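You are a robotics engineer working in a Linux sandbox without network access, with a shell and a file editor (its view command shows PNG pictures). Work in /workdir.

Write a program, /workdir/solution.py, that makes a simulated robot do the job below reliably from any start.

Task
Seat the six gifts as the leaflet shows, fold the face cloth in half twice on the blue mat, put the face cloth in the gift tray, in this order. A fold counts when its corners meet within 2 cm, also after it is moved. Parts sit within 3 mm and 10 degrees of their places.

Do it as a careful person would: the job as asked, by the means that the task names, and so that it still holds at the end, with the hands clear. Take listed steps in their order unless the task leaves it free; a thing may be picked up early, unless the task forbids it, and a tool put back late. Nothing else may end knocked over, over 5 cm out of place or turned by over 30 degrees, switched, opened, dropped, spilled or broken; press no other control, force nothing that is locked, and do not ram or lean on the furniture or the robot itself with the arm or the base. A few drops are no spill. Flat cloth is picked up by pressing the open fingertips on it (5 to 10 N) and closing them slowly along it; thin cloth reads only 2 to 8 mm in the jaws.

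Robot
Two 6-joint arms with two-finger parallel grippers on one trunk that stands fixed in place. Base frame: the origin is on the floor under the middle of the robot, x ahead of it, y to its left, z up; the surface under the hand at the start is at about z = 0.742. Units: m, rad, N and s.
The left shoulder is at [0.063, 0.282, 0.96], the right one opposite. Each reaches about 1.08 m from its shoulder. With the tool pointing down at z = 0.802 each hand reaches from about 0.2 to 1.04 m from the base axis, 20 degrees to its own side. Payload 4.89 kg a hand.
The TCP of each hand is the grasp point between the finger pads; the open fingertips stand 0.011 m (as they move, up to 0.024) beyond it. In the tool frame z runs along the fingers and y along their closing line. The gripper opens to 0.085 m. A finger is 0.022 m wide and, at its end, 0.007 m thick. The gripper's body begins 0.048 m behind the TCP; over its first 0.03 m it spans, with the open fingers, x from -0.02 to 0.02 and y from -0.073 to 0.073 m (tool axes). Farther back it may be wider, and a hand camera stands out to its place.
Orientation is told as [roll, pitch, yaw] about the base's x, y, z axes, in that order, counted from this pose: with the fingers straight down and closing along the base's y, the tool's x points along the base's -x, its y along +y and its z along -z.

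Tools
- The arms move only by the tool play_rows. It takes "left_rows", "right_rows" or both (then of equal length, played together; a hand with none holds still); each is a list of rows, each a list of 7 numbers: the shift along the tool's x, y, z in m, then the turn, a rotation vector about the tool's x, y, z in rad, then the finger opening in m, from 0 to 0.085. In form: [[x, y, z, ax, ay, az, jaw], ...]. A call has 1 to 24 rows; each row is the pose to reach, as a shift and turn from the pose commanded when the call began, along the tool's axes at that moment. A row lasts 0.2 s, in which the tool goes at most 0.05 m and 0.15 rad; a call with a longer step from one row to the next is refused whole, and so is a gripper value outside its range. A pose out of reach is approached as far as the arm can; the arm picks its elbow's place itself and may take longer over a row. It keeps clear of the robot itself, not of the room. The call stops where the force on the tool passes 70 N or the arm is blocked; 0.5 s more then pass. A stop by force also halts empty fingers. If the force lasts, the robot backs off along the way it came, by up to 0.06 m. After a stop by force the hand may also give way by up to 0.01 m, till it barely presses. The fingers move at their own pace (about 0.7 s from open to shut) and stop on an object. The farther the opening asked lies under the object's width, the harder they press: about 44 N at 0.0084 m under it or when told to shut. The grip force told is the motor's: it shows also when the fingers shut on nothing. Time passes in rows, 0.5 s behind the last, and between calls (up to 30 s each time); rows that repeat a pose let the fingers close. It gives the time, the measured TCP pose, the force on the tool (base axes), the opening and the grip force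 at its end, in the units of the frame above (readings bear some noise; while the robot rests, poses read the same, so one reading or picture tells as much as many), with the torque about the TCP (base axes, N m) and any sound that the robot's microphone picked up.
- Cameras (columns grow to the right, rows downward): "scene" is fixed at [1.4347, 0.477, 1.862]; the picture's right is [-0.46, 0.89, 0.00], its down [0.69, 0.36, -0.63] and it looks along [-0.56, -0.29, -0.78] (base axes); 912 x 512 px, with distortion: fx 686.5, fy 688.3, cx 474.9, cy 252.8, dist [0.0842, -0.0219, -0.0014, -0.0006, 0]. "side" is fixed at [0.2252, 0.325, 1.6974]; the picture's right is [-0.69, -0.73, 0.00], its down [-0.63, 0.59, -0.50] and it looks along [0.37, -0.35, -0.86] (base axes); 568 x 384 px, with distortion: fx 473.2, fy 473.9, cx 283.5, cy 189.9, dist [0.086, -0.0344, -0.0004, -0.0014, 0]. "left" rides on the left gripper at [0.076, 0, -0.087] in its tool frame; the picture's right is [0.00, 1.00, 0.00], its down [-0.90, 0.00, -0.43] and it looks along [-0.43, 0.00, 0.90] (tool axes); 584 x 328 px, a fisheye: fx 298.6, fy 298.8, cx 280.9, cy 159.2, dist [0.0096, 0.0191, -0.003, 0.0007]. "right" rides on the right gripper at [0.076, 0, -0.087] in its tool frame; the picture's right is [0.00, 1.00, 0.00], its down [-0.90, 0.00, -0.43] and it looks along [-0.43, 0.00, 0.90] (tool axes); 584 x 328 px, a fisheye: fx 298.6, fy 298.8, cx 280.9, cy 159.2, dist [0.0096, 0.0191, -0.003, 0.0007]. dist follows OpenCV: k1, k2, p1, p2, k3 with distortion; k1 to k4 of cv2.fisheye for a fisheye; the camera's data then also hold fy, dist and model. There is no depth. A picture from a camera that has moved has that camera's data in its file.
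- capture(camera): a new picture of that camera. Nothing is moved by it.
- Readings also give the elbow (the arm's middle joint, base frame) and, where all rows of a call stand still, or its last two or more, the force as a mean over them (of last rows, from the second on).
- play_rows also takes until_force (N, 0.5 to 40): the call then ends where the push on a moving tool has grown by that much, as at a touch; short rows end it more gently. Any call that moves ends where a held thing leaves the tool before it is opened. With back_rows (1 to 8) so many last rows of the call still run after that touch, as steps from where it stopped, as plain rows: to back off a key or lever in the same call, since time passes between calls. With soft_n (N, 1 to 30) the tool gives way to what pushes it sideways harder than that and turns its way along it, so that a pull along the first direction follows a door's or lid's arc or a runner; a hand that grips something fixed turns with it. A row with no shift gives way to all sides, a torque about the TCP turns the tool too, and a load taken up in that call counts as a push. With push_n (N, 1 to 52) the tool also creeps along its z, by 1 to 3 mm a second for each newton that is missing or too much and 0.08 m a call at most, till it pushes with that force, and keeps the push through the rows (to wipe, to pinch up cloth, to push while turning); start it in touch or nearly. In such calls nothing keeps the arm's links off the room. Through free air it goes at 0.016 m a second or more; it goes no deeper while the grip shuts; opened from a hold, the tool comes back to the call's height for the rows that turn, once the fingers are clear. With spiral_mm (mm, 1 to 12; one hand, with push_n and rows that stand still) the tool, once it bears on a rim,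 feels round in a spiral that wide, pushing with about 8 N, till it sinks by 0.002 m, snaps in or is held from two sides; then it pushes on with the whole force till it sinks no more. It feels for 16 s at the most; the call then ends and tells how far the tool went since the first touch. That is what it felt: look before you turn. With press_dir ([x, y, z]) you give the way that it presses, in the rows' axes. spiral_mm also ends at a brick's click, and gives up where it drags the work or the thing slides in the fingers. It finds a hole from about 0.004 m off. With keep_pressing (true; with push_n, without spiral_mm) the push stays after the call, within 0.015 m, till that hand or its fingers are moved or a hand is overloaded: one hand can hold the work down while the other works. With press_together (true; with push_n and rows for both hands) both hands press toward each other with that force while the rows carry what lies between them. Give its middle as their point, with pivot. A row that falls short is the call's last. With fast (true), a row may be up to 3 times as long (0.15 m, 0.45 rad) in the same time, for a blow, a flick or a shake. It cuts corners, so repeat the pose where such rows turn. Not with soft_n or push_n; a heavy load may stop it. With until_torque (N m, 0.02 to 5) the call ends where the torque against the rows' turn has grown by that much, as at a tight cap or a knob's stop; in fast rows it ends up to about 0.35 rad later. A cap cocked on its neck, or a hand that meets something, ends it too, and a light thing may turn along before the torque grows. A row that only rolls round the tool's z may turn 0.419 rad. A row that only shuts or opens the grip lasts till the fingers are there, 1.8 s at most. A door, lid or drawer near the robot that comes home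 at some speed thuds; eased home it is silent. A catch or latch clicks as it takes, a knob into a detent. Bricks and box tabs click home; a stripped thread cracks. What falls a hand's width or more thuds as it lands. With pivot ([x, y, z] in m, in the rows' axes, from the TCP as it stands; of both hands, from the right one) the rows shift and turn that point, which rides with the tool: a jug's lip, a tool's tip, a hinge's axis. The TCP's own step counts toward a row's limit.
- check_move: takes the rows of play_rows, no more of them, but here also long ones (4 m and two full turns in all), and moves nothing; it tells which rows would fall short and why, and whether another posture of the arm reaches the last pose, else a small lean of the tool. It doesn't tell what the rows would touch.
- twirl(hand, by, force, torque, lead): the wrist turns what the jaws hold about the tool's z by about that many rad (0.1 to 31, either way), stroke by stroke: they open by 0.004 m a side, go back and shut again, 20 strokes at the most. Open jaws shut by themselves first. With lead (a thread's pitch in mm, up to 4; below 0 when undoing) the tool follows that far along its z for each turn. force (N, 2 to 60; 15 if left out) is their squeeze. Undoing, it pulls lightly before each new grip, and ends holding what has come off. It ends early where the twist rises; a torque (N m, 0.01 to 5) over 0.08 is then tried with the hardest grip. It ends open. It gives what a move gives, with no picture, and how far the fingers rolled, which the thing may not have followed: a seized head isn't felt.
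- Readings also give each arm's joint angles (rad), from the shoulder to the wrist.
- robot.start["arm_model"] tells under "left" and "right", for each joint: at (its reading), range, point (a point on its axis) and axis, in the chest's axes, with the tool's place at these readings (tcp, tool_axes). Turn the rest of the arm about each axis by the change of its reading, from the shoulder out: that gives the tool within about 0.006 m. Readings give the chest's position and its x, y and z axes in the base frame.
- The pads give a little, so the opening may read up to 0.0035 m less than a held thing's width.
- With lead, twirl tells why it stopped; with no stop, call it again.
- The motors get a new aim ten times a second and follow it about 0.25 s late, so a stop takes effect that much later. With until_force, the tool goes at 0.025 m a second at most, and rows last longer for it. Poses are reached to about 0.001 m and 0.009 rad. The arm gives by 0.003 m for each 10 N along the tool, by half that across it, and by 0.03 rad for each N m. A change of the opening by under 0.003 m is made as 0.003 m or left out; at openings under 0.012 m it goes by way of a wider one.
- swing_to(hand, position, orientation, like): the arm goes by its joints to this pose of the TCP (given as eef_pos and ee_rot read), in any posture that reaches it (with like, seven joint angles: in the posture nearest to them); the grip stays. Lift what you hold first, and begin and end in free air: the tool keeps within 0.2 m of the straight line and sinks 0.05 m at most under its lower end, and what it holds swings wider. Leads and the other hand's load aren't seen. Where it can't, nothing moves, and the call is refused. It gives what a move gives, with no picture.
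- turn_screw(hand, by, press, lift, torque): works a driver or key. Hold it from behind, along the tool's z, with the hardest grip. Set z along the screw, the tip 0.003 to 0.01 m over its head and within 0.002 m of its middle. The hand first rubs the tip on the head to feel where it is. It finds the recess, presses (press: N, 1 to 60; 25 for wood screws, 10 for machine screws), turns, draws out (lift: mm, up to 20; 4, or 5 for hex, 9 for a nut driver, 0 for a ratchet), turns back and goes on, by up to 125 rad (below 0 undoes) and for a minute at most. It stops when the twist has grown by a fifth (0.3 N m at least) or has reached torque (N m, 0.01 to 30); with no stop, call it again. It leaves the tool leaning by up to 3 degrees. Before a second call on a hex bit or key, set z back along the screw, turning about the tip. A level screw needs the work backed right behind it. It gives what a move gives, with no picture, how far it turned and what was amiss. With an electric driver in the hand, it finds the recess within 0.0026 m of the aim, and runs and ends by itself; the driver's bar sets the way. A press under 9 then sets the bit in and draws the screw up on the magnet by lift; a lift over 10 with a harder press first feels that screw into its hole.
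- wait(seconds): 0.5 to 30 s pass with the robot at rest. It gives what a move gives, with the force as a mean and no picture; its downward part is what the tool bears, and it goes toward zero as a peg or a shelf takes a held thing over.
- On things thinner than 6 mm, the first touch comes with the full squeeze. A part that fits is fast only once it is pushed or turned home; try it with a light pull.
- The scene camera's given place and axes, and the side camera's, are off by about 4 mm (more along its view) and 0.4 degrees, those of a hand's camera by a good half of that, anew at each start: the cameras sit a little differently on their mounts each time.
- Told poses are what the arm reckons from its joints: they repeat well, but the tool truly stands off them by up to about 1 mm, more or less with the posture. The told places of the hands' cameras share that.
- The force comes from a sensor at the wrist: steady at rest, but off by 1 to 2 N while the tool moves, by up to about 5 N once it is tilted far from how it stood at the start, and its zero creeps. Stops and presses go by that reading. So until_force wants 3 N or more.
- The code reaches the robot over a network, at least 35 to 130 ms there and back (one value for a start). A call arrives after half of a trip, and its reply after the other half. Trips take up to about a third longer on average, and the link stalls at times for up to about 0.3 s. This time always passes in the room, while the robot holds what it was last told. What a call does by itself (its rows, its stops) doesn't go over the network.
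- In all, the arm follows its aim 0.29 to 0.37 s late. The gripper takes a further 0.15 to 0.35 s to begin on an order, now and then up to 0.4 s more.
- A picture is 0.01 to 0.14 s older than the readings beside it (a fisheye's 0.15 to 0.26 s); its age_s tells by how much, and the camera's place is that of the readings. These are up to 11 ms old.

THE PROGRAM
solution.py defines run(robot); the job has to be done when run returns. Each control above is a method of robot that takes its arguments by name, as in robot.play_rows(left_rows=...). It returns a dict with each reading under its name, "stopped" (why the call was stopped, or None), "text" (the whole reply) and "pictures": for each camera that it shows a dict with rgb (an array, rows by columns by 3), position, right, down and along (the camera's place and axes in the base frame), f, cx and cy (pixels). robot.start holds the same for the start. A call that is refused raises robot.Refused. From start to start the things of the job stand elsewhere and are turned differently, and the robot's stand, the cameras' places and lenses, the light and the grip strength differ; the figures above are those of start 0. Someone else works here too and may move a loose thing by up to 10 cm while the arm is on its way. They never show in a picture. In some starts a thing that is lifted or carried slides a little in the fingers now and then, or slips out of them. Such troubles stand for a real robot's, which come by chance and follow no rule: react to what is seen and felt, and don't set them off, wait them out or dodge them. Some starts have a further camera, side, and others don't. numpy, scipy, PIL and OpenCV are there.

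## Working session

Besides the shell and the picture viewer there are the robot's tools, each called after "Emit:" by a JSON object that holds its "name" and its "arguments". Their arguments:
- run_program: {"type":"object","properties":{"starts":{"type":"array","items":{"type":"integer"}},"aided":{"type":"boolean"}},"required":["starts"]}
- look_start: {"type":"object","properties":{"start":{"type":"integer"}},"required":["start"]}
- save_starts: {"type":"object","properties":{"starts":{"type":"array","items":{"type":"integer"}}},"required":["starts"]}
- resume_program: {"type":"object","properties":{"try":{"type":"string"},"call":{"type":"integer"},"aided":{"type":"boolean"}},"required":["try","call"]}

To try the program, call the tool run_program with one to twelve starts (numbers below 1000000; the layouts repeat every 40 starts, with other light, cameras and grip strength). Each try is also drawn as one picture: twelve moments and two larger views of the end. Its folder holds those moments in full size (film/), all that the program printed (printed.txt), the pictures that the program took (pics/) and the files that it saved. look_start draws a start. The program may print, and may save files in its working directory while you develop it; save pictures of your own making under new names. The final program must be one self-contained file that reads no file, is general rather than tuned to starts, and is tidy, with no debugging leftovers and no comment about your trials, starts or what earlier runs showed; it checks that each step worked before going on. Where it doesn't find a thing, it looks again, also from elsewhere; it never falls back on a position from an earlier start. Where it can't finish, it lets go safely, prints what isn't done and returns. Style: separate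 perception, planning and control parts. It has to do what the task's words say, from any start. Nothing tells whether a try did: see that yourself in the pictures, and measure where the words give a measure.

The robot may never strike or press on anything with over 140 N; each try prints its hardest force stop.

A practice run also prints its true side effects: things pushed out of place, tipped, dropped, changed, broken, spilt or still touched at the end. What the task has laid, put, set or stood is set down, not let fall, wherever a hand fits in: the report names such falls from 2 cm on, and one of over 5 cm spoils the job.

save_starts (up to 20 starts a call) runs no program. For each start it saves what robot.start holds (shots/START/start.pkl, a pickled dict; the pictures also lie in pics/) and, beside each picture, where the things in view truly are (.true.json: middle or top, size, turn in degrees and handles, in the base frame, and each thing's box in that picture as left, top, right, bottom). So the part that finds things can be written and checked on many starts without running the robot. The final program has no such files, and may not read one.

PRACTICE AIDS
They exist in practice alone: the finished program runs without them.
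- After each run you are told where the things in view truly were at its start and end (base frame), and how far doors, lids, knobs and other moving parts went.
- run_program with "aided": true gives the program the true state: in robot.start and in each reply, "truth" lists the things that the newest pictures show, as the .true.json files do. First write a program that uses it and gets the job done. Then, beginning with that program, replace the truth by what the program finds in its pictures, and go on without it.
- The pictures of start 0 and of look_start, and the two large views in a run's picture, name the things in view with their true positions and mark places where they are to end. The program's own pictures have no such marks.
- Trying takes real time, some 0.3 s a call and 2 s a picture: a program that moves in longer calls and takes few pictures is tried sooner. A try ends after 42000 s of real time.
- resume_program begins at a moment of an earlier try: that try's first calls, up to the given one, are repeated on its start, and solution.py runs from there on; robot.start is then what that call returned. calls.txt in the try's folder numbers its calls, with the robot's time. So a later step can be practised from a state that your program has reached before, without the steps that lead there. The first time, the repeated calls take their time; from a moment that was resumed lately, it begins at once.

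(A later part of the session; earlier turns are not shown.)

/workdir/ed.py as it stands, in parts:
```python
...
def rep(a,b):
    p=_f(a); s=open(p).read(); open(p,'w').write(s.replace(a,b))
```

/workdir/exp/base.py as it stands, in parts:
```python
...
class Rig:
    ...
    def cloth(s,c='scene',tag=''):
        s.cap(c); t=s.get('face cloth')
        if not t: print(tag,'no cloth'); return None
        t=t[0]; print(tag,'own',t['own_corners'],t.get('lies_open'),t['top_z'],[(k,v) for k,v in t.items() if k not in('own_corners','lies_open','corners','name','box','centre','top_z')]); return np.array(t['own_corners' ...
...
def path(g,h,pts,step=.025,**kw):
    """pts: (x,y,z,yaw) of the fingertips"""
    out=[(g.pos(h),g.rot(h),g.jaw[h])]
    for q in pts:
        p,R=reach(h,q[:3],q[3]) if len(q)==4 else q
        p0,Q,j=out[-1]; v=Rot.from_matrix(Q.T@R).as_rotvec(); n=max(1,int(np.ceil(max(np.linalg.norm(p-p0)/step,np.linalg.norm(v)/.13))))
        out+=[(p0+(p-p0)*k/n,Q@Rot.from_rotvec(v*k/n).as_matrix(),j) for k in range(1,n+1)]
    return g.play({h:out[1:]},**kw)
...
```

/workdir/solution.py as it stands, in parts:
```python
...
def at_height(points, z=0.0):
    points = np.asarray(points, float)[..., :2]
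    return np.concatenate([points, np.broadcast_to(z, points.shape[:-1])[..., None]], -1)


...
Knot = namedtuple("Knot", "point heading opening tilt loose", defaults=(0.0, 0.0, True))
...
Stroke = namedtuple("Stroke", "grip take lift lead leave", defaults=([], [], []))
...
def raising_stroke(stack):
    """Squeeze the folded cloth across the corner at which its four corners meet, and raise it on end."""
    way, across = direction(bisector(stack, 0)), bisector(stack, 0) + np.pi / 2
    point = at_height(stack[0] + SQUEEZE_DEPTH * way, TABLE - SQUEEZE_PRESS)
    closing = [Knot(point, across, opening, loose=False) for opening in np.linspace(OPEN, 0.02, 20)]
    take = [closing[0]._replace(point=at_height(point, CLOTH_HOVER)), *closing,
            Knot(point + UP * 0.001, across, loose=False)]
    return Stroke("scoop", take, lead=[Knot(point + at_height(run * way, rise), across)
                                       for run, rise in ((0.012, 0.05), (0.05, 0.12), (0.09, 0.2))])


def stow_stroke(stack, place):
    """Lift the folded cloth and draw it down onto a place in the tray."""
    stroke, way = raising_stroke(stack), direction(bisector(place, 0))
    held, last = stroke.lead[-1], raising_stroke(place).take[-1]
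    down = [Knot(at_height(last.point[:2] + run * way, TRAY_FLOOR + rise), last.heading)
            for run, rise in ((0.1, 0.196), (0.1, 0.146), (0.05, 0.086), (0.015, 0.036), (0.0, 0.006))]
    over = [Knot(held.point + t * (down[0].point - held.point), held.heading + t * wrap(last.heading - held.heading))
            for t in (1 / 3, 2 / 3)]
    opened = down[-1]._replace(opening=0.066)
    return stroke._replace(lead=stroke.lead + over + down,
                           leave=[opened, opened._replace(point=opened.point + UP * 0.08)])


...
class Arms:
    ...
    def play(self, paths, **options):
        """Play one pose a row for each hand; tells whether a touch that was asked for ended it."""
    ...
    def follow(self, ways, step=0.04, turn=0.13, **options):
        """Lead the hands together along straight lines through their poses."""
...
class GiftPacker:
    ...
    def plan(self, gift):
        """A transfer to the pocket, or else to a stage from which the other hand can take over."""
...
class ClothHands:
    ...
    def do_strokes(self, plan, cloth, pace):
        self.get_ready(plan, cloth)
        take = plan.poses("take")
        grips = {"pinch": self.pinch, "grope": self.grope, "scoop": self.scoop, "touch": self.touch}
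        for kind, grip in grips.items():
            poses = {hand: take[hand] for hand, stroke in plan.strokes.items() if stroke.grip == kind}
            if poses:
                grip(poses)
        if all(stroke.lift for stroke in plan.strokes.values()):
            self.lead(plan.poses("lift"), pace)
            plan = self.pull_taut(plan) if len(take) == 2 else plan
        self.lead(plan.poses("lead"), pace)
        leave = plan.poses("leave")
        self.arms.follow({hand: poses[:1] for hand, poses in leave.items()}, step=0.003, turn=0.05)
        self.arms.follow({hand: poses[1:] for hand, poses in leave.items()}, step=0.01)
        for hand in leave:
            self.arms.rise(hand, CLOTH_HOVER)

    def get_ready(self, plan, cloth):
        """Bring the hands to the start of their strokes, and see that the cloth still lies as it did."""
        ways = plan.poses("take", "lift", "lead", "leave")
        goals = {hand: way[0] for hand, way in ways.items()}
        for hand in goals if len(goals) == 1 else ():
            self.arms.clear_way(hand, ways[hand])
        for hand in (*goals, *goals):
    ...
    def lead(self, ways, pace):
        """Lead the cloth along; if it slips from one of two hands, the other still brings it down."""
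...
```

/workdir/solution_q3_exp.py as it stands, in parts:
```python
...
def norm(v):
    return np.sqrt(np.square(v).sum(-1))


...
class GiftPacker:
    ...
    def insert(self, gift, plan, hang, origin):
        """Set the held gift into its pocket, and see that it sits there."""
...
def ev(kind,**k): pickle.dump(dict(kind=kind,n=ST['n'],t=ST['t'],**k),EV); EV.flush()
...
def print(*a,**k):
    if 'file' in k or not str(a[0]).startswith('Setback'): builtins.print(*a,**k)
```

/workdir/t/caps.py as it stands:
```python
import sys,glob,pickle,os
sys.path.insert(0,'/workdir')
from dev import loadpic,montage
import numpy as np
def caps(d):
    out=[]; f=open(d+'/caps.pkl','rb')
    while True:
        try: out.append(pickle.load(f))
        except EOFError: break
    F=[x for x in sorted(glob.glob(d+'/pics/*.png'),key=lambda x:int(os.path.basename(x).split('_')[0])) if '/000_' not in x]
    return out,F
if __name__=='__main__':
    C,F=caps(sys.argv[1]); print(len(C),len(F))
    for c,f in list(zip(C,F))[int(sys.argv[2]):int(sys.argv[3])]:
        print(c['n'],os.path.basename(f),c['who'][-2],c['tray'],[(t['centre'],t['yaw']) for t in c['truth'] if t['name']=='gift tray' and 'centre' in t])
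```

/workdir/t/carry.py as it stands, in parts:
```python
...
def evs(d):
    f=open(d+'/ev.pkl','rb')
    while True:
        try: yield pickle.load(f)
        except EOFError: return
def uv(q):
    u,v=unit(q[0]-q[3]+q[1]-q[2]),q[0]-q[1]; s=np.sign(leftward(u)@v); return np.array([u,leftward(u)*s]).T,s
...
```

```bash
cd /workdir && cmp solution.py solution_068.py && sed -n 1,230p src/60_control.py
```

```text
# ======================================================================================
# Control
# ======================================================================================


class Setback(Exception):
    """A move did not go as planned; the step has to look again and start over."""


class Slip(Setback):
    """A held thing has left the fingers."""


class Jam(Setback):
    """An arm cannot get where it is to go."""


def persist(arms, step, tries, failure):
    """Do a step; after a setback, or a picture that makes no sense, let go and start it over."""
    last = None
    for _ in range(tries):
        try:
            return step()
        except (Setback, ValueError, IndexError, cv2.error) as setback:
            last = setback
            arms.back_off(setback)
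    raise Unfinished(f"{failure} ({last})")


def rows_along(now, path):
    """The rows that take a tool from its pose through those of a path."""
    return [np.concatenate([(pose.position - now.position) @ now.axes,
                            Rotation.from_matrix(now.axes.T @ pose.axes).as_rotvec(),
                            [np.clip(pose.opening, 0, OPEN)]]).tolist() for pose in path]


class Arms:
    """Moves the two hands and keeps their latest readings."""

    def __init__(self, robot, bench):
        self.robot, self.bench, self.readings = robot, bench, robot.start
        self.openings = {hand: min(OPEN, max(0.0, self.width(hand))) for hand in HANDS}

    def width(self, hand):
        return self.readings[hand + "_width"]

    def holds(self, hand):
        return self.readings[hand + "_grip_force"] > 3 and self.width(hand) > 0.002

    def force(self, hand):
        return np.array(self.readings[hand + "_ft_force"])

    def pose(self, hand):
        roll, pitch, yaw = self.readings[hand + "_ee_rot"]
        return Pose(np.array(self.readings[hand + "_eef_pos"]), tool_axes(yaw, pitch, roll),
                    self.openings[hand])

    def poses(self):
        return {hand: self.pose(hand) for hand in HANDS}

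    def is_at(self, hand, goal):
        now = self.pose(hand)
        return norm(now.position - goal.position) < 0.012 and turn_between(now, goal) < 0.08

    def rests(self, hand):
        return any(self.is_at(hand, rest_pose(hand, stage)) for stage in range(len(REST_PLACES)))

    def play(self, paths, **options):
        """Play one pose a row for each hand; tells whether a touch that was asked for ended it."""
        for first in range(0, len(next(iter(paths.values()))), 24):
            parts = {hand: path[first:first + 24] for hand, path in paths.items()}
            rows = {hand + "_rows": rows_along(self.pose(hand), part) for hand, part in parts.items()}
            try:
                self.readings = self.robot.play_rows(**rows, **options)
            except self.robot.Refused as refusal:
                raise Jam(f"a move was refused: {refusal}") from refusal
            self.openings.update({hand: rows[hand + "_rows"][-1][6] for hand in paths})
            stopped = self.readings["stopped"]
            if stopped and ("spiral_mm" in options or "as was asked" in stopped):
                return True
            if stopped:
                raise (Slip if "left the tool" in stopped else Setback)(stopped)
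            if "out of reach" in self.readings["text"] and not all(self.is_at(h, p[-1]) for h, p in parts.items()):
                raise Jam("a hand fell short")
        return False

    def follow(self, ways, step=0.04, turn=0.13, **options):
        """Lead the hands together along straight lines through their poses."""
        paths = {hand: [self.pose(hand)] for hand in ways}
        for goals in zip(*ways.values()):
            count, excess = 1, np.inf
            while excess > 1:
                share = np.linspace(0, 1, count + 1)
                legs = [sweep(hand, paths[hand][-1], goal, share) for hand, goal in zip(ways, goals)]
                excess = max(max(norm(a.position - b.position) / step, turn_between(a, b) / turn)
                             for leg in legs for a, b in zip(leg, leg[1:]))
                count = max(count + 1, int(count * excess))
            for hand, leg in zip(ways, legs):
                paths[hand] += leg[1:]
        return self.play({hand: path[1:] + path[-1:] for hand, path in paths.items()}, **options)

    def move(self, hand, *way, **options):
        return self.follow({hand: way}, **options)

    def grip(self, hand, opening):
        """Open or shut the fingers and wait until they are there or hold something."""
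        for _ in range(3):
            before = self.width(hand)
            self.play({hand: [self.pose(hand)._replace(opening=opening)] * 2})
            if abs(self.width(hand) - opening) < 0.002 or abs(self.width(hand) - before) < 0.0005:
                return

    def rise(self, hand, z):
        """Lift the fingertips to at least a height, drawing the arm in if it is at full stretch."""
        now = self.pose(hand)
        if tips(now)[2] < z - 0.005:
            goal = shifted(now, UP * (z - tips(now)[2]))
            lacking = max(0.0, 0.01 - posture(hand, goal).slack)
            self.move(hand, shifted(goal, lacking * unit(ARM_BASE[hand] - goal.position)))

    def travel(self, hand, goal, berth=0.08):
        """Go to a pose through free air; the other arm goes to rest if it is in the way or within a berth."""
        other = other_hand(hand)
        if not self.rests(other) and arm_gap(posture(hand, goal), posture(other, self.pose(other))) < berth:
            self._try_route(other, rest_pose(other))
        if self._try_route(hand, goal):
            return
        for resting, stage in ((other, 0), (hand, 0), (other, 0), (other, 1), (other, 2)):
            if self._try_route(resting, rest_pose(resting, stage)) and self._try_route(hand, goal):
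                return
        raise Jam(f"the {hand} arm has no free way")

    def clear_way(self, hand, way):
        """Send the other arm to rest if it stands near these poses or the way up from the last."""
        other = other_hand(hand)
        arms = [posture(hand, pose) for pose in (*way, shifted(way[-1], UP * HOVER))]

        def gap():
            beside = posture(other, self.pose(other))
            return min(arm_gap(arm, beside) for arm in arms)

        for stage in range(len(REST_PLACES)):
            if gap() < 0.04:
                self._try_route(other, rest_pose(other, stage))
        if gap() < 0.01:
            raise Jam(f"the {other} arm is in the way")

    def clear_view(self, hand, target):
        """Send the other arm to rest if it may hide what this hand is to look at."""
        other = other_hand(hand)
        if norm((posture(other, self.pose(other)).centres - target)[:, :2]).min() < 0.28:
            self._try_route(other, rest_pose(other))

    def _try_route(self, hand, goal):
        other = other_hand(hand)
        beside = posture(other, self.pose(other))
        way = (arm_gap(posture(hand, goal), beside) > 0.01
               and self.bench.route(hand, self.pose(hand), goal, beside))
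        if way:
            with suppress(Setback):
                self.move(hand, *way)
        return self.is_at(hand, goal)

    def let_go(self):
        """Set down whatever the hands hold, open them and lift them clear."""
        for hand in HANDS:
            for step in (self._lower, self._open, lambda h: self.rise(h, TABLE + 0.11)):
                with suppress(Setback):
                    step(hand)

    def _lower(self, hand):
        if self.holds(hand):
            now = self.pose(hand)
            self.move(hand, shifted(now, UP * min(0.0, TABLE + 0.012 - tips(now)[2])),
                      step=0.005, until_force=5)

    def _open(self, hand):
        self.grip(hand, np.clip(self.width(hand) + 0.007, 0.03, OPEN))

    def rest(self, hand):
        if norm(self.pose(hand).position - rest_pose(hand).position) > 0.02:
            self.travel(hand, rest_pose(hand))

    def back_off(self, setback):
        """Tell what went wrong and get the hands ready for a new attempt."""
        print(f"Setback: {setback}.")
        if isinstance(setback, Jam):
            self.withdraw()
        else:
            self.let_go()

    def withdraw(self):
        """Let go and, if it is known what stands in the way, send both hands to rest."""
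        self.let_go()
        for hand in HANDS if self.bench.mat is not None else ():
            with suppress(Setback):
                self.rest(hand)


class Eyes:
    """Takes pictures, moving a hand where that is needed, and keeps the bench up to date."""

    def __init__(self, robot, arms, bench):
        self.robot, self.arms, self.bench = robot, arms, bench
        self.fixed = [name for name in robot.start["pictures"] if name not in HANDS] or ["scene"]
        self.balances, self.mounts = {}, {}

    def view(self, camera, picture=None):
        if picture is None:
            time.sleep(0.3)  # pictures lag, so the arm has to have been still for a moment
            picture = self.robot.capture(camera=camera)["pictures"][camera]
        view = View(picture, self.balances.get(camera), self.mounts.get(camera),
                    self.arms.width(camera) if camera in HANDS else None)
        self.balances[camera] = view.balance
        if len(self.bench.seated) == len(GIFTS):
            view.mark_bare_mat(self.bench.mat, self.bench.tray)
        return view

    def look_at(self, target, distance, hands=HANDS, yaws=ALL_YAWS, raised=0.0):
        plan = plan_look(self.bench, hands, target, distance, yaws, raised, self.arms.poses())
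        if plan is None:
            return None
        try:
            self.arms.travel(*plan)
        except Setback:
            return None
        return self.view(plan[0])

    def look_around(self):
        """Views of the mat from one place after another."""
```

```bash
cd /workdir && cat src/00_head.py src/90_run.py; grep -n "def tips" -A12 src/40_plan.py; cat t/judge.py; head -5 t/r068.txt; cat ed.py
```

```text
"""Pack the face care gift tray: seat six gifts, fold the face cloth twice, lay it in the tray.

The file has five parts: the things of the job, geometry, perception, planning and control.
Lengths are in metres, angles in radians, and a flat pose is (x, y, yaw) in the base frame.
"""
import itertools
import time
from collections import namedtuple
from contextlib import suppress
from functools import partial

import cv2
import numpy as np
from scipy import ndimage
from scipy.optimize import least_squares
from scipy.signal import find_peaks
from scipy.spatial.transform import Rotation

# ======================================================================================
# The things of the job
# ======================================================================================

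HANDS = ("left", "right")
TABLE = 0.742
MAT = np.array([0.744, 0.456])

# The leaflet is an A3 sheet on a stand that leans back from the mat.
LEAFLET_WIDTH, LEAFLET_DEPTH, LEAFLET_HEIGHT = 0.42, 0.14, 0.263

# In the tray's frame y points from the insert to the compartment for the cloth.
TRAY = np.array([0.21, 0.29])
TRAY_RIM = TABLE + 0.035
TRAY_FLOOR = TABLE + 0.004
INSERT_TOP = TABLE + 0.034
POCKET_FLOOR = TABLE + 0.024
INSERT = (-0.1014, 0.1014, -0.1416, -0.0356)
COMPARTMENT = (-0.099, 0.099, -0.033, 0.139)

# period: the turn after which a gift looks the same again (0 for a round one).
# pocket: its place in the tray's frame, as the leaflet shows it.
# coat: the colours of its body and of its lid or cap.
# bands: the colours of its top along its length, as (colour, width, from, to).
Gift = namedtuple("Gift", "name width length height period pocket coat bands")
GIFTS = (
    Gift("face cream jar", 0.048, 0.048, 0.036, 0, (-0.0698, -0.0885), ("white", "metal"),
         (("silver", 0.048, -0.024, 0.024),)),
    Gift("serum bottle", 0.028, 0.075, 0.024, 2 * np.pi, (-0.0154, -0.0885), ("navy", "yellow"),
         (("yellow", 0.023, 0.017, 0.0375), ("white", 0.023, -0.0295, 0.0078))),
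    Gift("eye cream pot", 0.034, 0.034, 0.029, 0, (0.0318, -0.0635), ("mint", "deep green"),
         (("green", 0.034, -0.017, 0.017),)),
    Gift("lip balm pot", 0.028, 0.028, 0.028, 0, (0.0318, -0.1145), ("white", "red"),
         (("red", 0.028, -0.014, 0.014),)),
    Gift("honey soap", 0.030, 0.040, 0.025, np.pi, (0.0770, -0.0633), ("yellow", "yellow"),
         (("yellow", 0.03, 0.0083, 0.02), ("white", 0.03, -0.0083, 0.0083),
          ("yellow", 0.03, -0.02, -0.0083))),
    Gift("sea salt soap", 0.030, 0.040, 0.025, np.pi, (0.0770, -0.1137), ("azure", "azure"),
         (("azure", 0.03, 0.0083, 0.02), ("white", 0.03, -0.0083, 0.0083),
          ("azure", 0.03, -0.02, -0.0083))),
)
# Where a gift is: its flat pose and the height that it stands on.
Spot = namedtuple("Spot", "pose foot")
# How a gift lies that may have tipped over: its middle, and its own axes as columns.
Lie = namedtuple("Lie", "centre axes")

CLOTH = 0.25
# Corners have to meet within 2 cm; this leaves room for the error in measuring them.
CORNER_GAP = 0.018
# With the tray's floor under it, the folded cloth stands as high as this many layers.
IN_TRAY = 5


class Unfinished(Exception):
    """A step of the job could not be done."""


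def run(robot):
    bench = Bench()
    arms = Arms(robot, bench)
    eyes = Eyes(robot, arms, bench)
    packer, folder = GiftPacker(arms, eyes, bench), ClothFolder(arms, eyes, bench)
    try:
        persist(arms, eyes.survey, 3, "the bench could not be surveyed")
        packer.seat_all()
        folder.pack()
        if not packer.all_seated():
            packer.seat_all()
            folder.pack()
        print("Done: the six gifts are seated, and the face cloth lies folded twice in the tray.")
    except Unfinished as trouble:
        print(f"Stopped: {trouble}.")
        for gift in packer.unseated():
            print(f"Not done: the {gift.name} is not seated.")
        if folder.stowed is None:
            print("Not done: the face cloth does not lie folded twice in the tray.")
    finally:
        arms.withdraw()
44:def tips_at(point, axes, opening):
45-    """The pose that has the middle between the fingertips at a point."""
46-    return Pose(np.asarray(point) - finger_reach(opening) * axes[:, 2], axes, opening)
47-
48-
49:def tips(pose):
50-    return pose.position + finger_reach(pose.opening) * pose.axes[:, 2]
51-
52-
53-def finger_points(pose):
54-    """Points on the ends and the backs of both fingers."""
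55-    points = [(x, side * (pose.opening / 2 + y), z) for x in (-0.011, 0, 0.011) for side in (1, -1)
56-              for y, z in ((0, 0), (0.007, 0), (0.011, -0.02))]
57-    return tips(pose) + np.array(points) @ pose.axes.T
58-
59-
60-def shifted(pose, shift):
61-    return pose._replace(position=pose.position + shift)
"""python t/judge.py FILE ; lines: start | tray x y yaw | 6x gift x y z yaw | 4x corner x y z  (mm, deg)"""
import sys; sys.path.insert(0,'/workdir')
from sol import *
for l in open(sys.argv[1]):
    s,T,G,K=[np.array(p.replace(',',' ').split(),float) for p in l.split('|')]
    tray=np.array([T[0]/1e3,T[1]/1e3,np.radians(T[2])]); G=G.reshape(6,4); K=K.reshape(4,3)
    off=norm(to_local(tray,G[:,:2]/1e3)-[g.pocket for g in GIFTS])*1e3
    dz=G[:,2]-[(POCKET_FLOOR+g.height/2)*1e3 for g in GIFTS]
    ang=[abs(wrap(a-T[2],np.degrees(g.period))) for a,g in zip(G[:,3],GIFTS) if g.period]
    D=norm(K[:,None]-K); H=norm(K[:,None,:2]-K[:,:2])
    print('%d gifts: off %.1f dz %.1f turn %.0f | corners: level %.1f  with height %.1f'%(s[0],off.max(),np.abs(dz).max(),max(ang),H.max(),D.max()),'hem pairs 3d',np.round([D[k,k-1] for k in range(4)]))
612|440 104 -176|503 197 784 0,448 193 778 -176,404 164 780 0,400 215 780 0,358 161 778 4,355 211 778 -176|489 -2 750,501 -1 749,508 2 751,498 5 769
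613|820 19 -77|719 67 784 0,731 14 778 -78,766 -26 780 0,716 -37 780 0,776 -70 778 -77,728 -81 778 103|915 93 749,909 86 771,906 101 762,907 102 756
616|752 -260 -97|675 -180 784 0,668 -235 778 -97,685 -284 780 0,636 -277 780 0,680 -328 778 83,630 -322 778 -97|861 -204 765,854 -216 772,855 -210 749,858 -208 755
618|572 -223 -149|585 -112 784 0,539 -140 778 -149,512 -186 780 0,486 -142 780 0,473 -210 778 31,446 -166 778 -149|631 -200 767,626 -188 756,620 -186 752,622 -202 749
622|531 160 -174|590 255 784 0,535 249 778 -173,493 219 780 0,487 269 780 0,446 214 778 6,441 264 778 7|581 165 768,589 157 749,595 162 753,592 164 758
import glob
def _f(a):
    F=[f for f in sorted(glob.glob('/workdir/src/*.py')) if a in open(f).read()]; assert len(F)==1 and open(F[0]).read().count(a)==1,(a,F); return F[0]
def sub(a,b,new):
    p=_f(a); s=open(p).read(); i=s.index(a); j=s.index(b,i+1) if b else len(s); open(p,'w').write(s[:i]+new+s[j:])
def rep(a,b):
    p=_f(a); s=open(p).read(); open(p,'w').write(s.replace(a,b))
```

```bash
cd /workdir && cat exp/p1.py; echo ----; cat exp/dbg.py; echo ----; cat t/carry.py | head -40; cat build.py
```

```text
def uvb(q):
    u,v=unit(q[0]-q[3]+q[1]-q[2]),q[0]-q[1]; return np.array([u,leftward(u)*np.sign(leftward(u)@v)]).T
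def tell(tag,q,*x):
    K=KK(); P=K[:,:2]; a=(P-P[0])@uvb(q); log('X',tag,'u',mm(a[1:,0]),'v',mm(a[1:,1]),'z',mm(K[:,2]-TABLE),'S%.0f D%.1f'%(norm(P[:,None]-P).max()*1000,norm(K[:,None]-K).max()*1000),'top',mm(TR['face cloth'][0]['top_z']-TABLE),*x); ev('tell',tag=tag,K=K,quad=q.copy())
def dab(s,q,p,z,tag,hold=0):
    pts=[at_height(p,h) for h in (CLOTH_HOVER,TABLE+z,TABLE+z,TABLE+z+.015,TABLE+z+.03)]
    plan=min((best_hand(s.bench,Stroke('touch',k[:2],[],k[2:3],k[3:])) for k in ([Knot(p,bisector(q,0)+t,loose=False) for p in pts] for t in (0,np.pi/4,-np.pi/4,np.pi/2))),key=slant)
    if plan is None: return log('X no plan',tag)
    h=list(plan.strokes)[0]; A=s.arms; W=plan.poses('take','lead','leave')[h]; A.clear_way(h,W); A.travel(h,W[0]); A.grip(h,0.); f0=A.force(h); s.hands.touch({h:W[:2]})
    F=(A.force(h)-f0).round(1)
    if hold: time.sleep(hold)
    A.move(h,W[-2],step=.003); A.rise(h,CLOTH_HOVER); s.eyes.view(h); tell(tag,q,'F',float(F[2]))
_cs=ClothFolder.check_stowed
def cs(s,place):
    q=_cs(s,place); tell('end',q); B=uvb(q); rg=np.random.default_rng(ST['n'])
    T={'tip':((.006,.006),.019,0),'near':((.016,.016),.019,0),'hemu':((.035,.008),.019,0),'hemv':((.008,.035),.019,0),'in':((.045,.045),.019,0),'deep':((.02,.02),.012,3),'deeptip':((.008,.008),.012,3)}
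    for k in rg.permutation(list(T)):
        off,z,hold=T[k]
        with suppress(Setback): dab(s,q,KK()[3,:2]-B@off,z,k,hold)
    return q
ClothFolder.check_stowed=cs
----
import pickle,functools,traceback
np.set_printoptions(precision=4,suppress=True,linewidth=250)
LOG=open('log.txt','w'); TR={}; ST={'n':0,'t':0}
def log(*a): print(f"[{ST['n']} t{ST['t']:.0f}]",*a,file=LOG,flush=True)
class Spy:
    def __init__(s,r): s.r=r; s.start=r.start; s.Refused=r.Refused; s.note(r.start)
    def note(s,r):
        ST['t']=r.get('time',ST['t'])
        for n in {t['name'] for t in r.get('truth') or []}: TR[n]=[t for t in r['truth'] if t['name']==n]
    def __getattr__(s,n):
        def f(**k):
            r=getattr(s.r,n)(**k); ST['n']+=1; s.note(r)
            if r.get('stopped') and 'as was asked' not in r['stopped']: log('STOP',r['stopped'])
            if 'sound' in r.get('text','').lower(): log('SOUND',[l for l in r['text'].split('\n') if 'sound' in l.lower()])
            if n=='capture':
                with open('caps.pkl','ab') as o: pickle.dump(dict(n=ST['n'],t=ST['t'],cam=k['camera'],truth=r.get('truth'),width=ST['arms'].readings.get(k['camera']+'_width'),mount=ST['eyes'].mounts.get(k['camera']),mat=ST['eyes'].bench.mat,tray=ST['eyes'].bench.tray,who=[f.name for f in traceback.extract_stack()[-8:-1] if f.name!='g']),o)
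            return r
        return f
def after(cls,name,fn=None):
    o=getattr(cls,name) if cls else globals()[name]
    def g(*a,**k):
        try: r=o(*a,**k)
        except (Setback,Unfinished) as e:
            A=ST['arms']; getattr(e,'logged',0) or log(name,'!!',str(e)[:70],*([[(A.width(h),A.readings[h+'_grip_force']) for h in HANDS]] if 'fingers' in str(e) else [l[:5]+l[l.find('('):] for l in A.readings['text'].split('\n') if 'out of reach' in l] if 'short' in str(e) else [])); e.logged=1; raise
        if fn: fn(r,*a,**k)
        return r
    setattr(cls,name,g) if cls else globals().__setitem__(name,g)
def terr(gift,pose):
    T=TR.get('guest soap' if 'soap' in gift.name else gift.name)
    if not T: return 'no truth'
    t=min(T,key=lambda t:norm(t['centre'][:2]-pose[:2])); return f"err {((pose[:2]-t['centre'][:2])*1000).round(1)} {wrap(np.degrees(pose[2])-t['yaw'],np.degrees(gift.period)) if gift.period else 0:.0f}deg foot {t['foot_top_z'][0]} tilt {t['tilt']}"
after(Arms,'__init__',lambda r,s,*a: ST.update(arms=s)); after(Eyes,'__init__',lambda r,s,*a: ST.update(eyes=s))
after(Eyes,'calibrate',lambda r,s,h: log('mount',h,(s.mounts[h]*1000).round(1),'tray',s.bench.tray,[t['centre'] for t in TR.get('gift tray',[]) if 'centre' in t]))
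after(GiftPacker,'approach',lambda r,s,g: log(g.name,r[0].hand,np.round(r[0][1:],3),r[1] or '',terr(g,s.bench.loose[g].pose)))
after(GiftPacker,'seat',lambda r,s,g: log('   seated',terr(g,s.bench.pocket(g).pose))); after(Arms,'travel')
after(GiftPacker,'lower',lambda r,s,h,e: log('   touch %.1f'%(r*1000),s.arms.force(h)))
after(Eyes,'check_gifts',lambda r,s: log('CHECK',len(s.bench.seated),[terr(g,s.bench.pocket(g).pose) for g in GIFTS if g not in s.bench.seated or 'foot 0.766 tilt 0' not in terr(g,s.bench.pocket(g).pose)]))
after(Arms,'play',lambda r,s,p,**k: 'spiral_mm' in k and log('   spiral',[l[:200] for l in s.readings['text'].split('\n') if ':' not in l[:22] or 'spiral' in l][:2],((s.pose(list(p)[0]).position-list(p.values())[0][0].position)*1000).round(1)))
after(Eyes,'track_tray',lambda r,s,v: r or log('tray lost'))
def own(): return np.array(TR['face cloth'][0]['own_corners'])
def fc(r,s,*a,**k):
    with open('state%d.pkl'%ST['n'],'wb') as o: pickle.dump(dict(mat=s.bench.mat,tray=s.bench.tray,leaf=s.bench.leaflet_sides,mounts=s.mounts,cloth=s.bench.cloth),o)
    if 'face cloth' not in TR: return log('cloth',round(area(r.outline)/CLOTH**2,2))
    K=own(); log('cloth area %.2f true %.2f'%(area(r.outline)/CLOTH**2,TR['face cloth'][0]['lies_open']),'sides',(norm(K-np.roll(K,-1,0))*1000).round().astype(int),'diag',(norm(K[:2]-K[2:])*1000).round().astype(int),'cand',' '.join('%d:%d/%.1f'%(norm(K[:,:2]-c.point).argmin(),norm(K[:,:2]-c.point).min()*1000,c.likeness) for c in r.corners))
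after(Eyes,'find_cloth',fc)
EV=open('ev.pkl','ab')
def ev(kind,**k): pickle.dump(dict(kind=kind,n=ST['n'],t=ST['t'],**k),EV); EV.flush()
mm=lambda a:(np.array(a)*1000).round().astype(int)
def gr(nm):
    def f(r,s,S):
        ST.update(w=[round(s.arms.width(h)*1000,1) for h in S],tk=[tips(S[h][1]) for h in S]); log('   '+nm,[(h[0],round(s.arms.width(h)*1000,1),round(s.arms.readings[h+'_grip_force']),'tilt %.2f'%np.arcsin(abs(S[h][1].axes[2,0]))) for h in S])
    after(ClothHands,nm,f)
for nm in ('pinch','scoop','grope'): gr(nm)
def rdy(r,s,P,o):
    ST.update(f0={h:s.arms.force(h)[2] for h in HANDS},plan=P,K0='face cloth' in TR and own())
    if 'face cloth' in TR: log('   aim',[(h[0],int(norm(own()[:,:2]-k.take[1].point[:2]).argmin()),round(norm(own()[:,:2]-k.take[1].point[:2]).min()*1000)) for h,k in P.strokes.items()])
after(ClothHands,'get_ready',rdy); after(ClothHands,'handle')
after(ClothHands,'touch',lambda r,s,S: ST.update(force=[round(float(s.arms.force(h)[2]-ST['f0'][h]),1) for h in S]))
after(ClothHands,'pull_taut',lambda r,s,p: log('   taut',mm(norm(np.subtract(*map(tips,s.arms.poses().values())))),[round(float(norm(s.arms.force(h)[:2])),1) for h in HANDS],mm([s.arms.width(h) for h in HANDS]),[int(direction(k.lead[0].heading)@(k.lead[1].point-k.lead[0].point)[:2]>0) for k in p.strokes.values()]))
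after(None,'unevenness',lambda r,o,q: log('   uneven %.1f'%(r*1000),mm(norm(q-np.roll(q,1,0)))))
def spr(r,s,w,l):
    if TR:
        K=own()[:,:2]; st=r[1].strip; bm,bs=(int(norm(K-p).argmin()) for p in st[:2]); ST['ord']=[bs,(2*bs-bm)%4,(2*bm-bs)%4,bm]
    log('ORDER',ST.get('ord'),'slant',round(r[1].slant,2),round(l,2)); ev('spread')
after(ClothFolder,'spread',spr)
def KK(): return own()[ST['ord']] if TR and 'ord' in ST else None
def hem(r,s,q,k,l):
    K=KK(); ev('hems',hems=tuple(r),quad=q.copy(),k=k,l=l,K=K)
    if K is None: return log('   hems',l,k,mm(r.top-r.outer))
    u,v=(unit(q[1]-q[0]),q[1]-q[2]) if l<3 else (unit(q[0]-q[3]+q[1]-q[2]),q[0]-q[1]); v=leftward(u)*np.sign(leftward(u)@v); B=np.array([u,v]).T; P=K[:,:2]
    if l==2: log('   F1 corner',k,'lead',mm((P[2-k]-P[3-3*k])@B),'top err',mm((r.top-P[2-k])@B))
    if l>3 and k==0: log('   F2' if l==4 else '   END','u',mm((P-P[0])@u),'v',mm((P-P[0])@v),'z',mm(K[:,2]-TABLE),'top err',mm((r.top-P[3])@B),'outer err',mm(r.outer@B-(P@B).max(0)),'SPREAD %.1f'%(norm(P[:,None]-P).max()*1000))
after(Eyes,'hems_at',hem)
after(Eyes,'find_folded',lambda r,s,e,l: TR and ev({2:'F1',4:'F2',5:'END'}[l],K0=ST['K0'][ST['ord']],K1=KK(),quad=r[1].copy(),exp=e,slant=ST['plan'].slant,depth=dict(SCOOP_DEPTH),inset=dict(SCOOP_INSET),var=ST.get('var'),w=ST['w'],tk=ST['tk'],force=ST['force'],tray=s.bench.tray))
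after(None,'plan_nudge',lambda r,b,p,sh,l: log('   nudge',mm(sh),slant(r)))
for nm in ('fold_once','fold_again','stow'): after(ClothFolder,nm)
_run=run
def run(robot):
    t=time.time()
    try: _run(Spy(robot))
    finally: log('real',round(time.time()-t))
def ln(r,s,g,p):
    T=TR.get('guest soap' if 'soap' in g.name else g.name); c=r[1].centre if r[1] else p
    t=T and min(T,key=lambda t:norm(t['centre']-c)); b=s.bench
    log('  LIE',g.name[:5],'%.2f'%r[0],'at',mm(to_local(b.tray,c)),mm(c[2]-TABLE),'tilt',r[1] and round(np.degrees(np.arccos(np.clip(r[1].axes[2,2],-1,1)))),*(('/',t['tilt'],'err',mm(norm(c-t['centre']))) if t else ()))
    ev('drop',g=GIFTS.index(g),views=(ST.get('n0',0),ST['n1'],ST['n']),true=t,place=p,fit=r[1] and tuple(r[1]),seated=[GIFTS.index(x) for x in b.seated],loose={GIFTS.index(x):tuple(v) for x,v in b.loose.items()})
after(Eyes,'lie_near',ln); _ci=Eyes.circle
def ci(s,p): ST['n1']=ST['n']; return _ci(s,p)
Eyes.circle=ci
def pt(r,*a):
    gr=r and r.grip; r and log('  TURN %s w%.0f+%.0f p%.0f>%.0f r%.0f up%d'%(gr.hand[0],gr.grasp.opening*1e3,(gr.opening-gr.grasp.opening)*1e3,np.degrees(np.arcsin(gr.grasp.axes[2,0])),np.degrees(gr.pitch),np.degrees(np.arcsin(gr.grasp.axes[2,1])),gr.upright))
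after(None,'plan_turning',pt)
after(None,'plan_coaxing',lambda r,*a: log('  COAX',r and mm(r[2]))); after(GiftPacker,'recover')
after(ClothFolder,'check_stowed',lambda r,s,p: log('DONE',*((TR['face cloth'][0]['lies_open'],TR['face cloth'][0]['top_z']) if TR else ()),'margin',mm(s.bench.part_distance(COMPARTMENT,s.bench.cloth).max())))
after(ClothFolder,'expect_meeting',lambda r,s,q,*P: log('   gap',mm(max(norm(a-b) for p in P for a,b in itertools.combinations(p,2)))))
_pe=persist
def persist(arms,step,*a):
    def st():
        try: return step()
        except (ValueError,IndexError,cv2.error): log('ERROR !!',traceback.format_exc()[-900:]); raise
    return _pe(arms,st,*a)
----
import sys; sys.path.insert(0,'/workdir/t')
from caps import *; from sol import *
mm=lambda a:(np.array(a)*1000).round().astype(int)
def evs(d):
    f=open(d+'/ev.pkl','rb')
    while True:
        try: yield pickle.load(f)
        except EOFError: return
def uv(q):
    u,v=unit(q[0]-q[3]+q[1]-q[2]),q[0]-q[1]; s=np.sign(leftward(u)@v); return np.array([u,leftward(u)*s]).T,s
if __name__=='__main__':
  D=[]
  for d in sorted(sum([glob.glob('runs/%s_*'%r) for r in sys.argv[1:]],[])):
    for e in evs(d):
        if e['kind']=='hems' and e['l']==4: f2=e
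        if e['kind']=='END':
            (B0,s),(B1,_)=uv(f2['quad']),uv(e['quad']); P0,P1=e['K0'][:,:2],e['K1'][:,:2]
            a,b=(P0-P0[0])@B0,(P1-P1[0])@B1; q0,q=f2['quad'],e['quad']; D.append(b-a)
            ang=lambda q:round(np.degrees(np.arccos(unit(q[1]-q[0])@unit(q[3]-q[0]))))
            print(d[-3:],e['n'],'s%+d'%s,'sl%.2f'%e['slant'],'turn%4d'%np.degrees(wrap(heading(B1[:,0])-heading(B0[:,0]))),'rot%3d'%np.degrees(wrap(heading(B1[:,0])-heading(uv(e['exp'])[0][:,0]))*s),'w',e['w'],'grip',mm((e['tk'][0][:2]-P0[0])@B0),'du',mm(b-a)[1:,0],'dv',mm(b-a)[1:,1],'z',mm(e['K1'][:,2]-TABLE),'ang',ang(q0),ang(q))
  print(mm(np.mean(D,0)).T,mm(np.std(D,0)).T)
import glob,sys
s=''.join(open(f).read() for f in sorted(glob.glob('/workdir/src/*.py')))
open('/workdir/sol.py','w').write(s)
if len(sys.argv)>1:
    open('/workdir/solution.py','w').write(s+''.join('\n'+open(f).read() for f in sys.argv[1:] if f!='final'))
```

```bash
cd /workdir && grep -h ' X ' runs/064_*/log.txt | cut -c1-150 | head -70
```

```text
[249 t600] X end u [ 7  7 -8] v [2 7 4] z [ 7 11 17 25] S15 D20.7 top 39
[257 t618] X tip u [ 7  7 -8] v [2 7 4] z [ 7 11 17 25] S15 D20.7 top 38 F 1.3
[264 t627] X hemu u [ 8  8 -7] v [2 7 4] z [ 7 12 17 25] S16 D20.2 top 38 F 2.4
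[271 t636] X hemv u [ 7  7 -7] v [3 8 4] z [ 7 11 17 25] S14 D20.0 top 38 F 4.1
[278 t649] X deeptip u [ 8  7 -8] v [2 8 6] z [ 7 11 17 25] S16 D21.4 top 37 F 11.1
[285 t658] X in u [ 7  8 -8] v [2 7 5] z [ 7 11 17 25] S16 D20.6 top 37 F 3.4
[292 t667] X near u [ 8  8 -8] v [2 8 6] z [ 7 11 17 25] S16 D21.4 top 37 F 2.7
[299 t680] X deep u [ 7  7 -8] v [3 7 6] z [ 7 11 17 25] S15 D20.6 top 38 F 11.3
[462 t1176] X end u [ 7  6 -3] v [-3  2  6] z [ 7 10 19 24] S13 D19.0 top 36
[470 t1197] X deeptip u [ 7  7 -2] v [-6  2  7] z [ 7  8 17 23] S16 D21.7 top 35 F 6.9
[477 t1209] X deep u [ 8  7 -2] v [-6  2  8] z [ 7  8 18 23] S17 D22.7 top 35 F 11.5
[484 t1219] X hemu u [ 7  6 -3] v [-6  2  8] z [ 7  8 18 24] S17 D23.3 top 35 F 2.4
[492 t1235] X in u [ 8  6 -3] v [-6  2  8] z [ 7  8 19 24] S17 D23.7 top 35 F 4.4
[500 t1250] X hemv u [ 7  6 -3] v [-6  3  8] z [ 7  8 19 24] S17 D23.3 top 34 F 3.8
[507 t1260] X near u [ 8  6 -2] v [-6  2  8] z [ 7  8 18 24] S17 D23.3 top 35 F 2.3
[514 t1270] X tip u [ 8  6 -2] v [-6  2  8] z [ 7  8 18 24] S17 D23.3 top 35 F 0.4
[276 t642] X end u [ 4  8 -4] v [3 3 1] z [ 7 13 18 25] S12 D18.4 top 40
[284 t659] X hemu u [ 4  8 -5] v [2 2 1] z [ 7 13 18 25] S13 D18.7 top 40 F 3.1
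[291 t669] X tip u [ 4  8 -5] v [2 2 1] z [ 7 13 18 25] S13 D18.7 top 40 F 2.3
[298 t678] X near u [ 4  8 -5] v [3 3 2] z [ 7 13 18 25] S13 D18.7 top 40 F 2.1
[305 t688] X in u [ 4  8 -6] v [2 2 3] z [ 7 13 18 25] S13 D19.0 top 38 F 6.1
[312 t700] X deep u [ 4  8 -5] v [2 2 3] z [ 7 13 18 25] S13 D19.1 top 38 F 15.0
[319 t713] X deeptip u [ 4  9 -5] v [2 3 4] z [ 7 13 18 25] S14 D19.2 top 39 F 8.9
[326 t722] X hemv u [ 4  9 -5] v [2 3 5] z [ 7 13 18 25] S14 D19.4 top 39 F 4.7
[319 t772] X end u [-3  8 -4] v [10  5 10] z [ 7 11 24 31] S13 D26.2 top 47
[326 t787] X deep u [-2  7 -3] v [10  6 11] z [ 7 11 23 30] S12 D25.6 top 46 F 14.5
[333 t796] X in u [ 0  9 -3] v [7 3 9] z [ 7 12 25 33] S13 D27.6 top 46 F 4.0
[340 t808] X deeptip u [-1  8 -3] v [ 8  4 10] z [ 7 12 23 29] S12 D24.2 top 45 F 8.3
[347 t817] X near u [ 0  9 -2] v [ 7  3 10] z [ 7 12 22 28] S13 D23.3 top 44 F 3.0
[354 t826] X hemv u [ 1 10 -1] v [ 6  3 10] z [ 7 12 22 29] S13 D24.2 top 43 F 2.6
[361 t835] X hemu u [ 2  9 -1] v [ 6  3 10] z [ 7 12 22 28] S12 D23.3 top 43 F 2.0
[368 t844] X tip u [ 2 10 -1] v [ 6  3 10] z [ 7 12 21 27] S13 D22.4 top 43 F 1.2
[311 t791] X end u [ 6  7 -5] v [3 2 3] z [ 7 12 20 27] S12 D20.7 top 43
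[319 t812] X deeptip u [ 7  7 -5] v [3 2 4] z [ 7 12 20 27] S12 D20.8 top 42 F 9.2
[326 t822] X near u [ 8  8 -5] v [2 2 4] z [ 7 12 19 27] S13 D20.8 top 42 F 2.8
[333 t832] X in u [ 8  7 -5] v [2 1 3] z [ 7 11 20 27] S13 D20.7 top 42 F 2.1
[340 t841] X hemv u [ 7  7 -5] v [2 2 4] z [ 7 11 20 27] S12 D20.8 top 42 F 2.5
[347 t851] X tip u [ 8  7 -5] v [2 2 4] z [ 7 11 19 27] S13 D20.8 top 42 F 1.0
[354 t861] X hemu u [ 8  8 -4] v [2 2 5] z [ 7 11 19 27] S13 D21.0 top 42 F 2.1
[361 t874] X deep u [ 7  7 -5] v [2 2 5] z [ 7 11 19 26] S13 D20.3 top 42 F 12.2
```

```bash
cd /workdir && cat > t/dz.py <<'E'
import sys; sys.path.insert(0,'/workdir/t')
from carry import *
import os
np.set_printoptions(precision=2,suppress=True,linewidth=200)
out={4:[],5:[]}
for d in sorted(glob.glob('runs/05[79]_*')+glob.glob('runs/06*')):
    if not os.path.exists(d+'/ev.pkl'): continue
    for e in evs(d):
        l=e['l'] if e['kind']=='hems' else 5 if e['kind']=='tell' and e['tag']=='pat' else 0
        if l in out and e.get('K') is not None:
            K=e['K']; X=np.c_[(K[:,:2]-K[0,:2])@uv(e['quad'])[0],K[:,2]-K[0,2]]*1e3
            if norm(X[:,None,:2]-X[:,:2]).max()<30: out[l].append(X)
for l,X in out.items():
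    X=np.array(X); dz=X[:,3,2]; print(l,len(X),'dz pct',np.percentile(dz,[5,25,50,75,95]),'median',np.median(X,0).T.round(1).tolist())
    F=np.c_[np.ones(len(X)),X[:,3,0]-X[:,2,0],X[:,3,1]-X[:,2,1],X[:,2,0]-X[:,1,0],X[:,2,1]-X[:,1,1],X[:,1,0],X[:,1,1]]
    ok=dz<30; c=np.linalg.lstsq(F[ok],dz[ok],rcond=None)[0]; print(' const,Du-Cu,Dv-Cv,Cu-Bu,Cv-Bv,Bu,Bv',c,'res',(dz-F@c)[ok].std(),'feature sd',F.std(0))
    for i in np.argsort(dz)[:8]: print('  u',X[i,1:,0].round(0),'v',X[i,1:,1].round(0),'z',X[i,1:,2].round(0))
    print(' from mean 3d<20: %.2f'%(norm(X-X.mean(1)[:,None]).max(1)<20).mean(),' cyclic pairs level<20 %.2f'%(norm((X-np.roll(X,1,1))[...,:2]).max(1)<20).mean(),' cyclic 3d %.2f'%(norm(X-np.roll(X,1,1)).max(1)<20).mean())
E
python t/dz.py
```

```text
4 274 dz pct [17.   18.   20.   22.   24.35] median [[0.0, 10.5, 10.9, -1.8], [0.0, -2.0, -1.7, -3.0], [0.0, 5.0, 11.0, 20.0]]
 const,Du-Cu,Dv-Cv,Cu-Bu,Cv-Bv,Bu,Bv [21.25  0.04 -0.03 -0.    0.14 -0.04  0.05] res 2.3391312561981676 feature sd [0.   3.42 4.37 3.8  4.16 2.69 3.12]
  u [ 8. 11. -4.] v [ -9. -16.  -9.] z [ 4.  8. 13.]
  u [13. 18.  1.] v [ -5. -15.  -9.] z [ 5.  4. 15.]
  u [ 6.  8. -5.] v [  3.  -4. -17.] z [ 6. 16. 15.]
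  u [ 8.  8. -8.] v [-4. -7. -7.] z [ 6. 11. 15.]
  u [ 9. 10. -2.] v [ -8. -17. -10.] z [ 9. 13. 16.]
  u [11. 15. -1.] v [ -3. -12.  -2.] z [ 5. 11. 16.]
  u [10. 11.  0.] v [ -4. -13. -16.] z [ 6. 11. 16.]
  u [22. 23. 10.] v [ 5. 10.  5.] z [ 2.  7. 16.]
 from mean 3d<20: 1.00  cyclic pairs level<20 0.97  cyclic 3d 0.32
5 244 dz pct [14.   16.75 18.   20.   24.  ] median [[0.0, 8.7, 8.9, -3.8], [0.0, -0.2, 3.0, 4.8], [0.0, 5.0, 11.0, 18.0]]
 const,Du-Cu,Dv-Cv,Cu-Bu,Cv-Bv,Bu,Bv [18.06 -0.08 -0.25  0.03 -0.06 -0.02  0.03] res 2.632236212721384 feature sd [0.   3.26 4.17 4.47 4.73 5.72 5.32]
  u [  0.   3. -15.] v [14. 20. 26.] z [ 3.  8. 11.]
  u [17. 22. 13.] v [-11. -17.  -5.] z [ 2.  6. 12.]
  u [24. 24.  8.] v [-7. -4. -4.] z [-4.  3. 12.]
  u [24. 24.  8.] v [-7. -4. -4.] z [-4.  3. 12.]
  u [  4.   2. -14.] v [-3.  6. 17.] z [ 5. 11. 13.]
  u [  2.  -0. -15.] v [-3.  5. 11.] z [ 5. 12. 13.]
  u [ -2.  -2. -17.] v [17. 21. 24.] z [ 1.  6. 13.]
  u [  5.  -4. -19.] v [ 3. 19. 19.] z [ 5.  7. 13.]
 from mean 3d<20: 0.98  cyclic pairs level<20 0.86  cyclic 3d 0.32
```

```bash
cd /workdir && python - <<'E'
from ed import *
rep('''    return Stroke("scoop", take, lead=[Knot(point + at_height(run * way, rise), across)
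                                       for run, rise in ((0.012, 0.05), (0.05, 0.12), (0.09, 0.2))])''',
'''    return Stroke("squeeze", take, lead=[Knot(point + at_height(run * way, rise), across)
                                         for run, rise in ((0.012, 0.05), (0.05, 0.12), (0.09, 0.2))])''')
rep('(0.015, 0.036), (0.0, 0.006))]','(0.015, 0.036), (0.0, 0.004))]')
rep('''        grips = {"pinch": self.pinch, "grope": self.grope, "scoop": self.scoop, "touch": self.touch}
''','''        grips = {"pinch": self.pinch, "grope": self.grope, "scoop": self.scoop, "squeeze": self.scoop,
                 "touch": self.touch}
''')
rep('''        self.lead(plan.poses("lead"), pace)
        leave = plan.poses("leave")
        self.arms.follow({hand: poses[:1] for hand, poses in leave.items()}, step=0.003, turn=0.05)
''','''        self.lead(plan.poses("lead"), pace)
        self.release(plan)

    def release(self, plan):
        """Open the fingers, slowly where squeezed layers could spring apart, and take them off the cloth."""
        leave = plan.poses("leave")
        if any(stroke.grip == "squeeze" for stroke in plan.strokes.values()):
            self.arms.play({hand: [poses[0]._replace(opening=opening)
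                                   for opening in np.linspace(0.013, poses[0].opening, 16)] + poses[:1]
                            for hand, poses in leave.items()})
        else:
            self.arms.follow({hand: poses[:1] for hand, poses in leave.items()}, step=0.003, turn=0.05)
''')
E
python build.py final && awk 'length>120' solution.py; python -m pyflakes solution.py 2>&1 | head; python -c "import solution" && diff solution_068.py solution.py; grep -n '"scoop"' solution.py; cp solution.py solution_070.py
```

```text
python3.13: No module named pyflakes
1400c1400
< FIRST_SHORT, SECOND_SHORT = 0.035, 0.039
---
> FIRST_SHORT, SECOND_SHORT = 0.035, 0.038
1408,1409c1408,1410
< # That grip shifts the top layer away from the first crease, so it is laid this much short.
< CARRY_CREEP = 0.003
---
> # That grip shifts the top layer away from the first crease, so it has to lie this much short; it
> # falls half as much short by itself.
> CARRY_CREEP = 0.006
1559c1560,1561
<     lead = arc_knots(grip.take[-1], at_height(strip[1] + inset - skew - SECOND_SHORT * way, TABLE + 0.03))
---
>     end = strip[1] + inset + CARRY_CREEP / 2 * unit(inset) - skew - SECOND_SHORT * way
>     lead = arc_knots(grip.take[-1], at_height(end, TABLE + 0.03))
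1585,1586c1587,1588
<     return Stroke("scoop", take, lead=[Knot(point + at_height(run * way, rise), across)
<                                        for run, rise in ((0.012, 0.05), (0.05, 0.12), (0.09, 0.2))])
---
>     return Stroke("squeeze", take, lead=[Knot(point + at_height(run * way, rise), across)
>                                          for run, rise in ((0.012, 0.05), (0.05, 0.12), (0.09, 0.2))])
1594c1596
<             for run, rise in ((0.1, 0.196), (0.1, 0.146), (0.05, 0.086), (0.015, 0.036), (0.0, 0.006))]
---
>             for run, rise in ((0.1, 0.196), (0.1, 0.146), (0.05, 0.086), (0.015, 0.036), (0.0, 0.004))]
2482c2484,2485
<         grips = {"pinch": self.pinch, "grope": self.grope, "scoop": self.scoop, "touch": self.touch}
---
>         grips = {"pinch": self.pinch, "grope": self.grope, "scoop": self.scoop, "squeeze": self.scoop,
>                  "touch": self.touch}
2490a2494,2497
>         self.release(plan)
> 
>     def release(self, plan):
>         """Open the fingers, slowly where squeezed layers could spring apart, and take them off the cloth."""
2492c2499,2504
<         self.arms.follow({hand: poses[:1] for hand, poses in leave.items()}, step=0.003, turn=0.05)
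---
>         if any(stroke.grip == "squeeze" for stroke in plan.strokes.values()):
>             self.arms.play({hand: [poses[0]._replace(opening=opening)
>                                    for opening in np.linspace(0.013, poses[0].opening, 16)] + poses[:1]
>                             for hand, poses in leave.items()})
>         else:
>             self.arms.follow({hand: poses[:1] for hand, poses in leave.items()}, step=0.003, turn=0.05)
1510:    return Stroke("scoop", [knots[0]._replace(point=at_height(knots[0].point, CLOTH_HOVER)), *knots,
2484:        grips = {"pinch": self.pinch, "grope": self.grope, "scoop": self.scoop, "squeeze": self.scoop,
```

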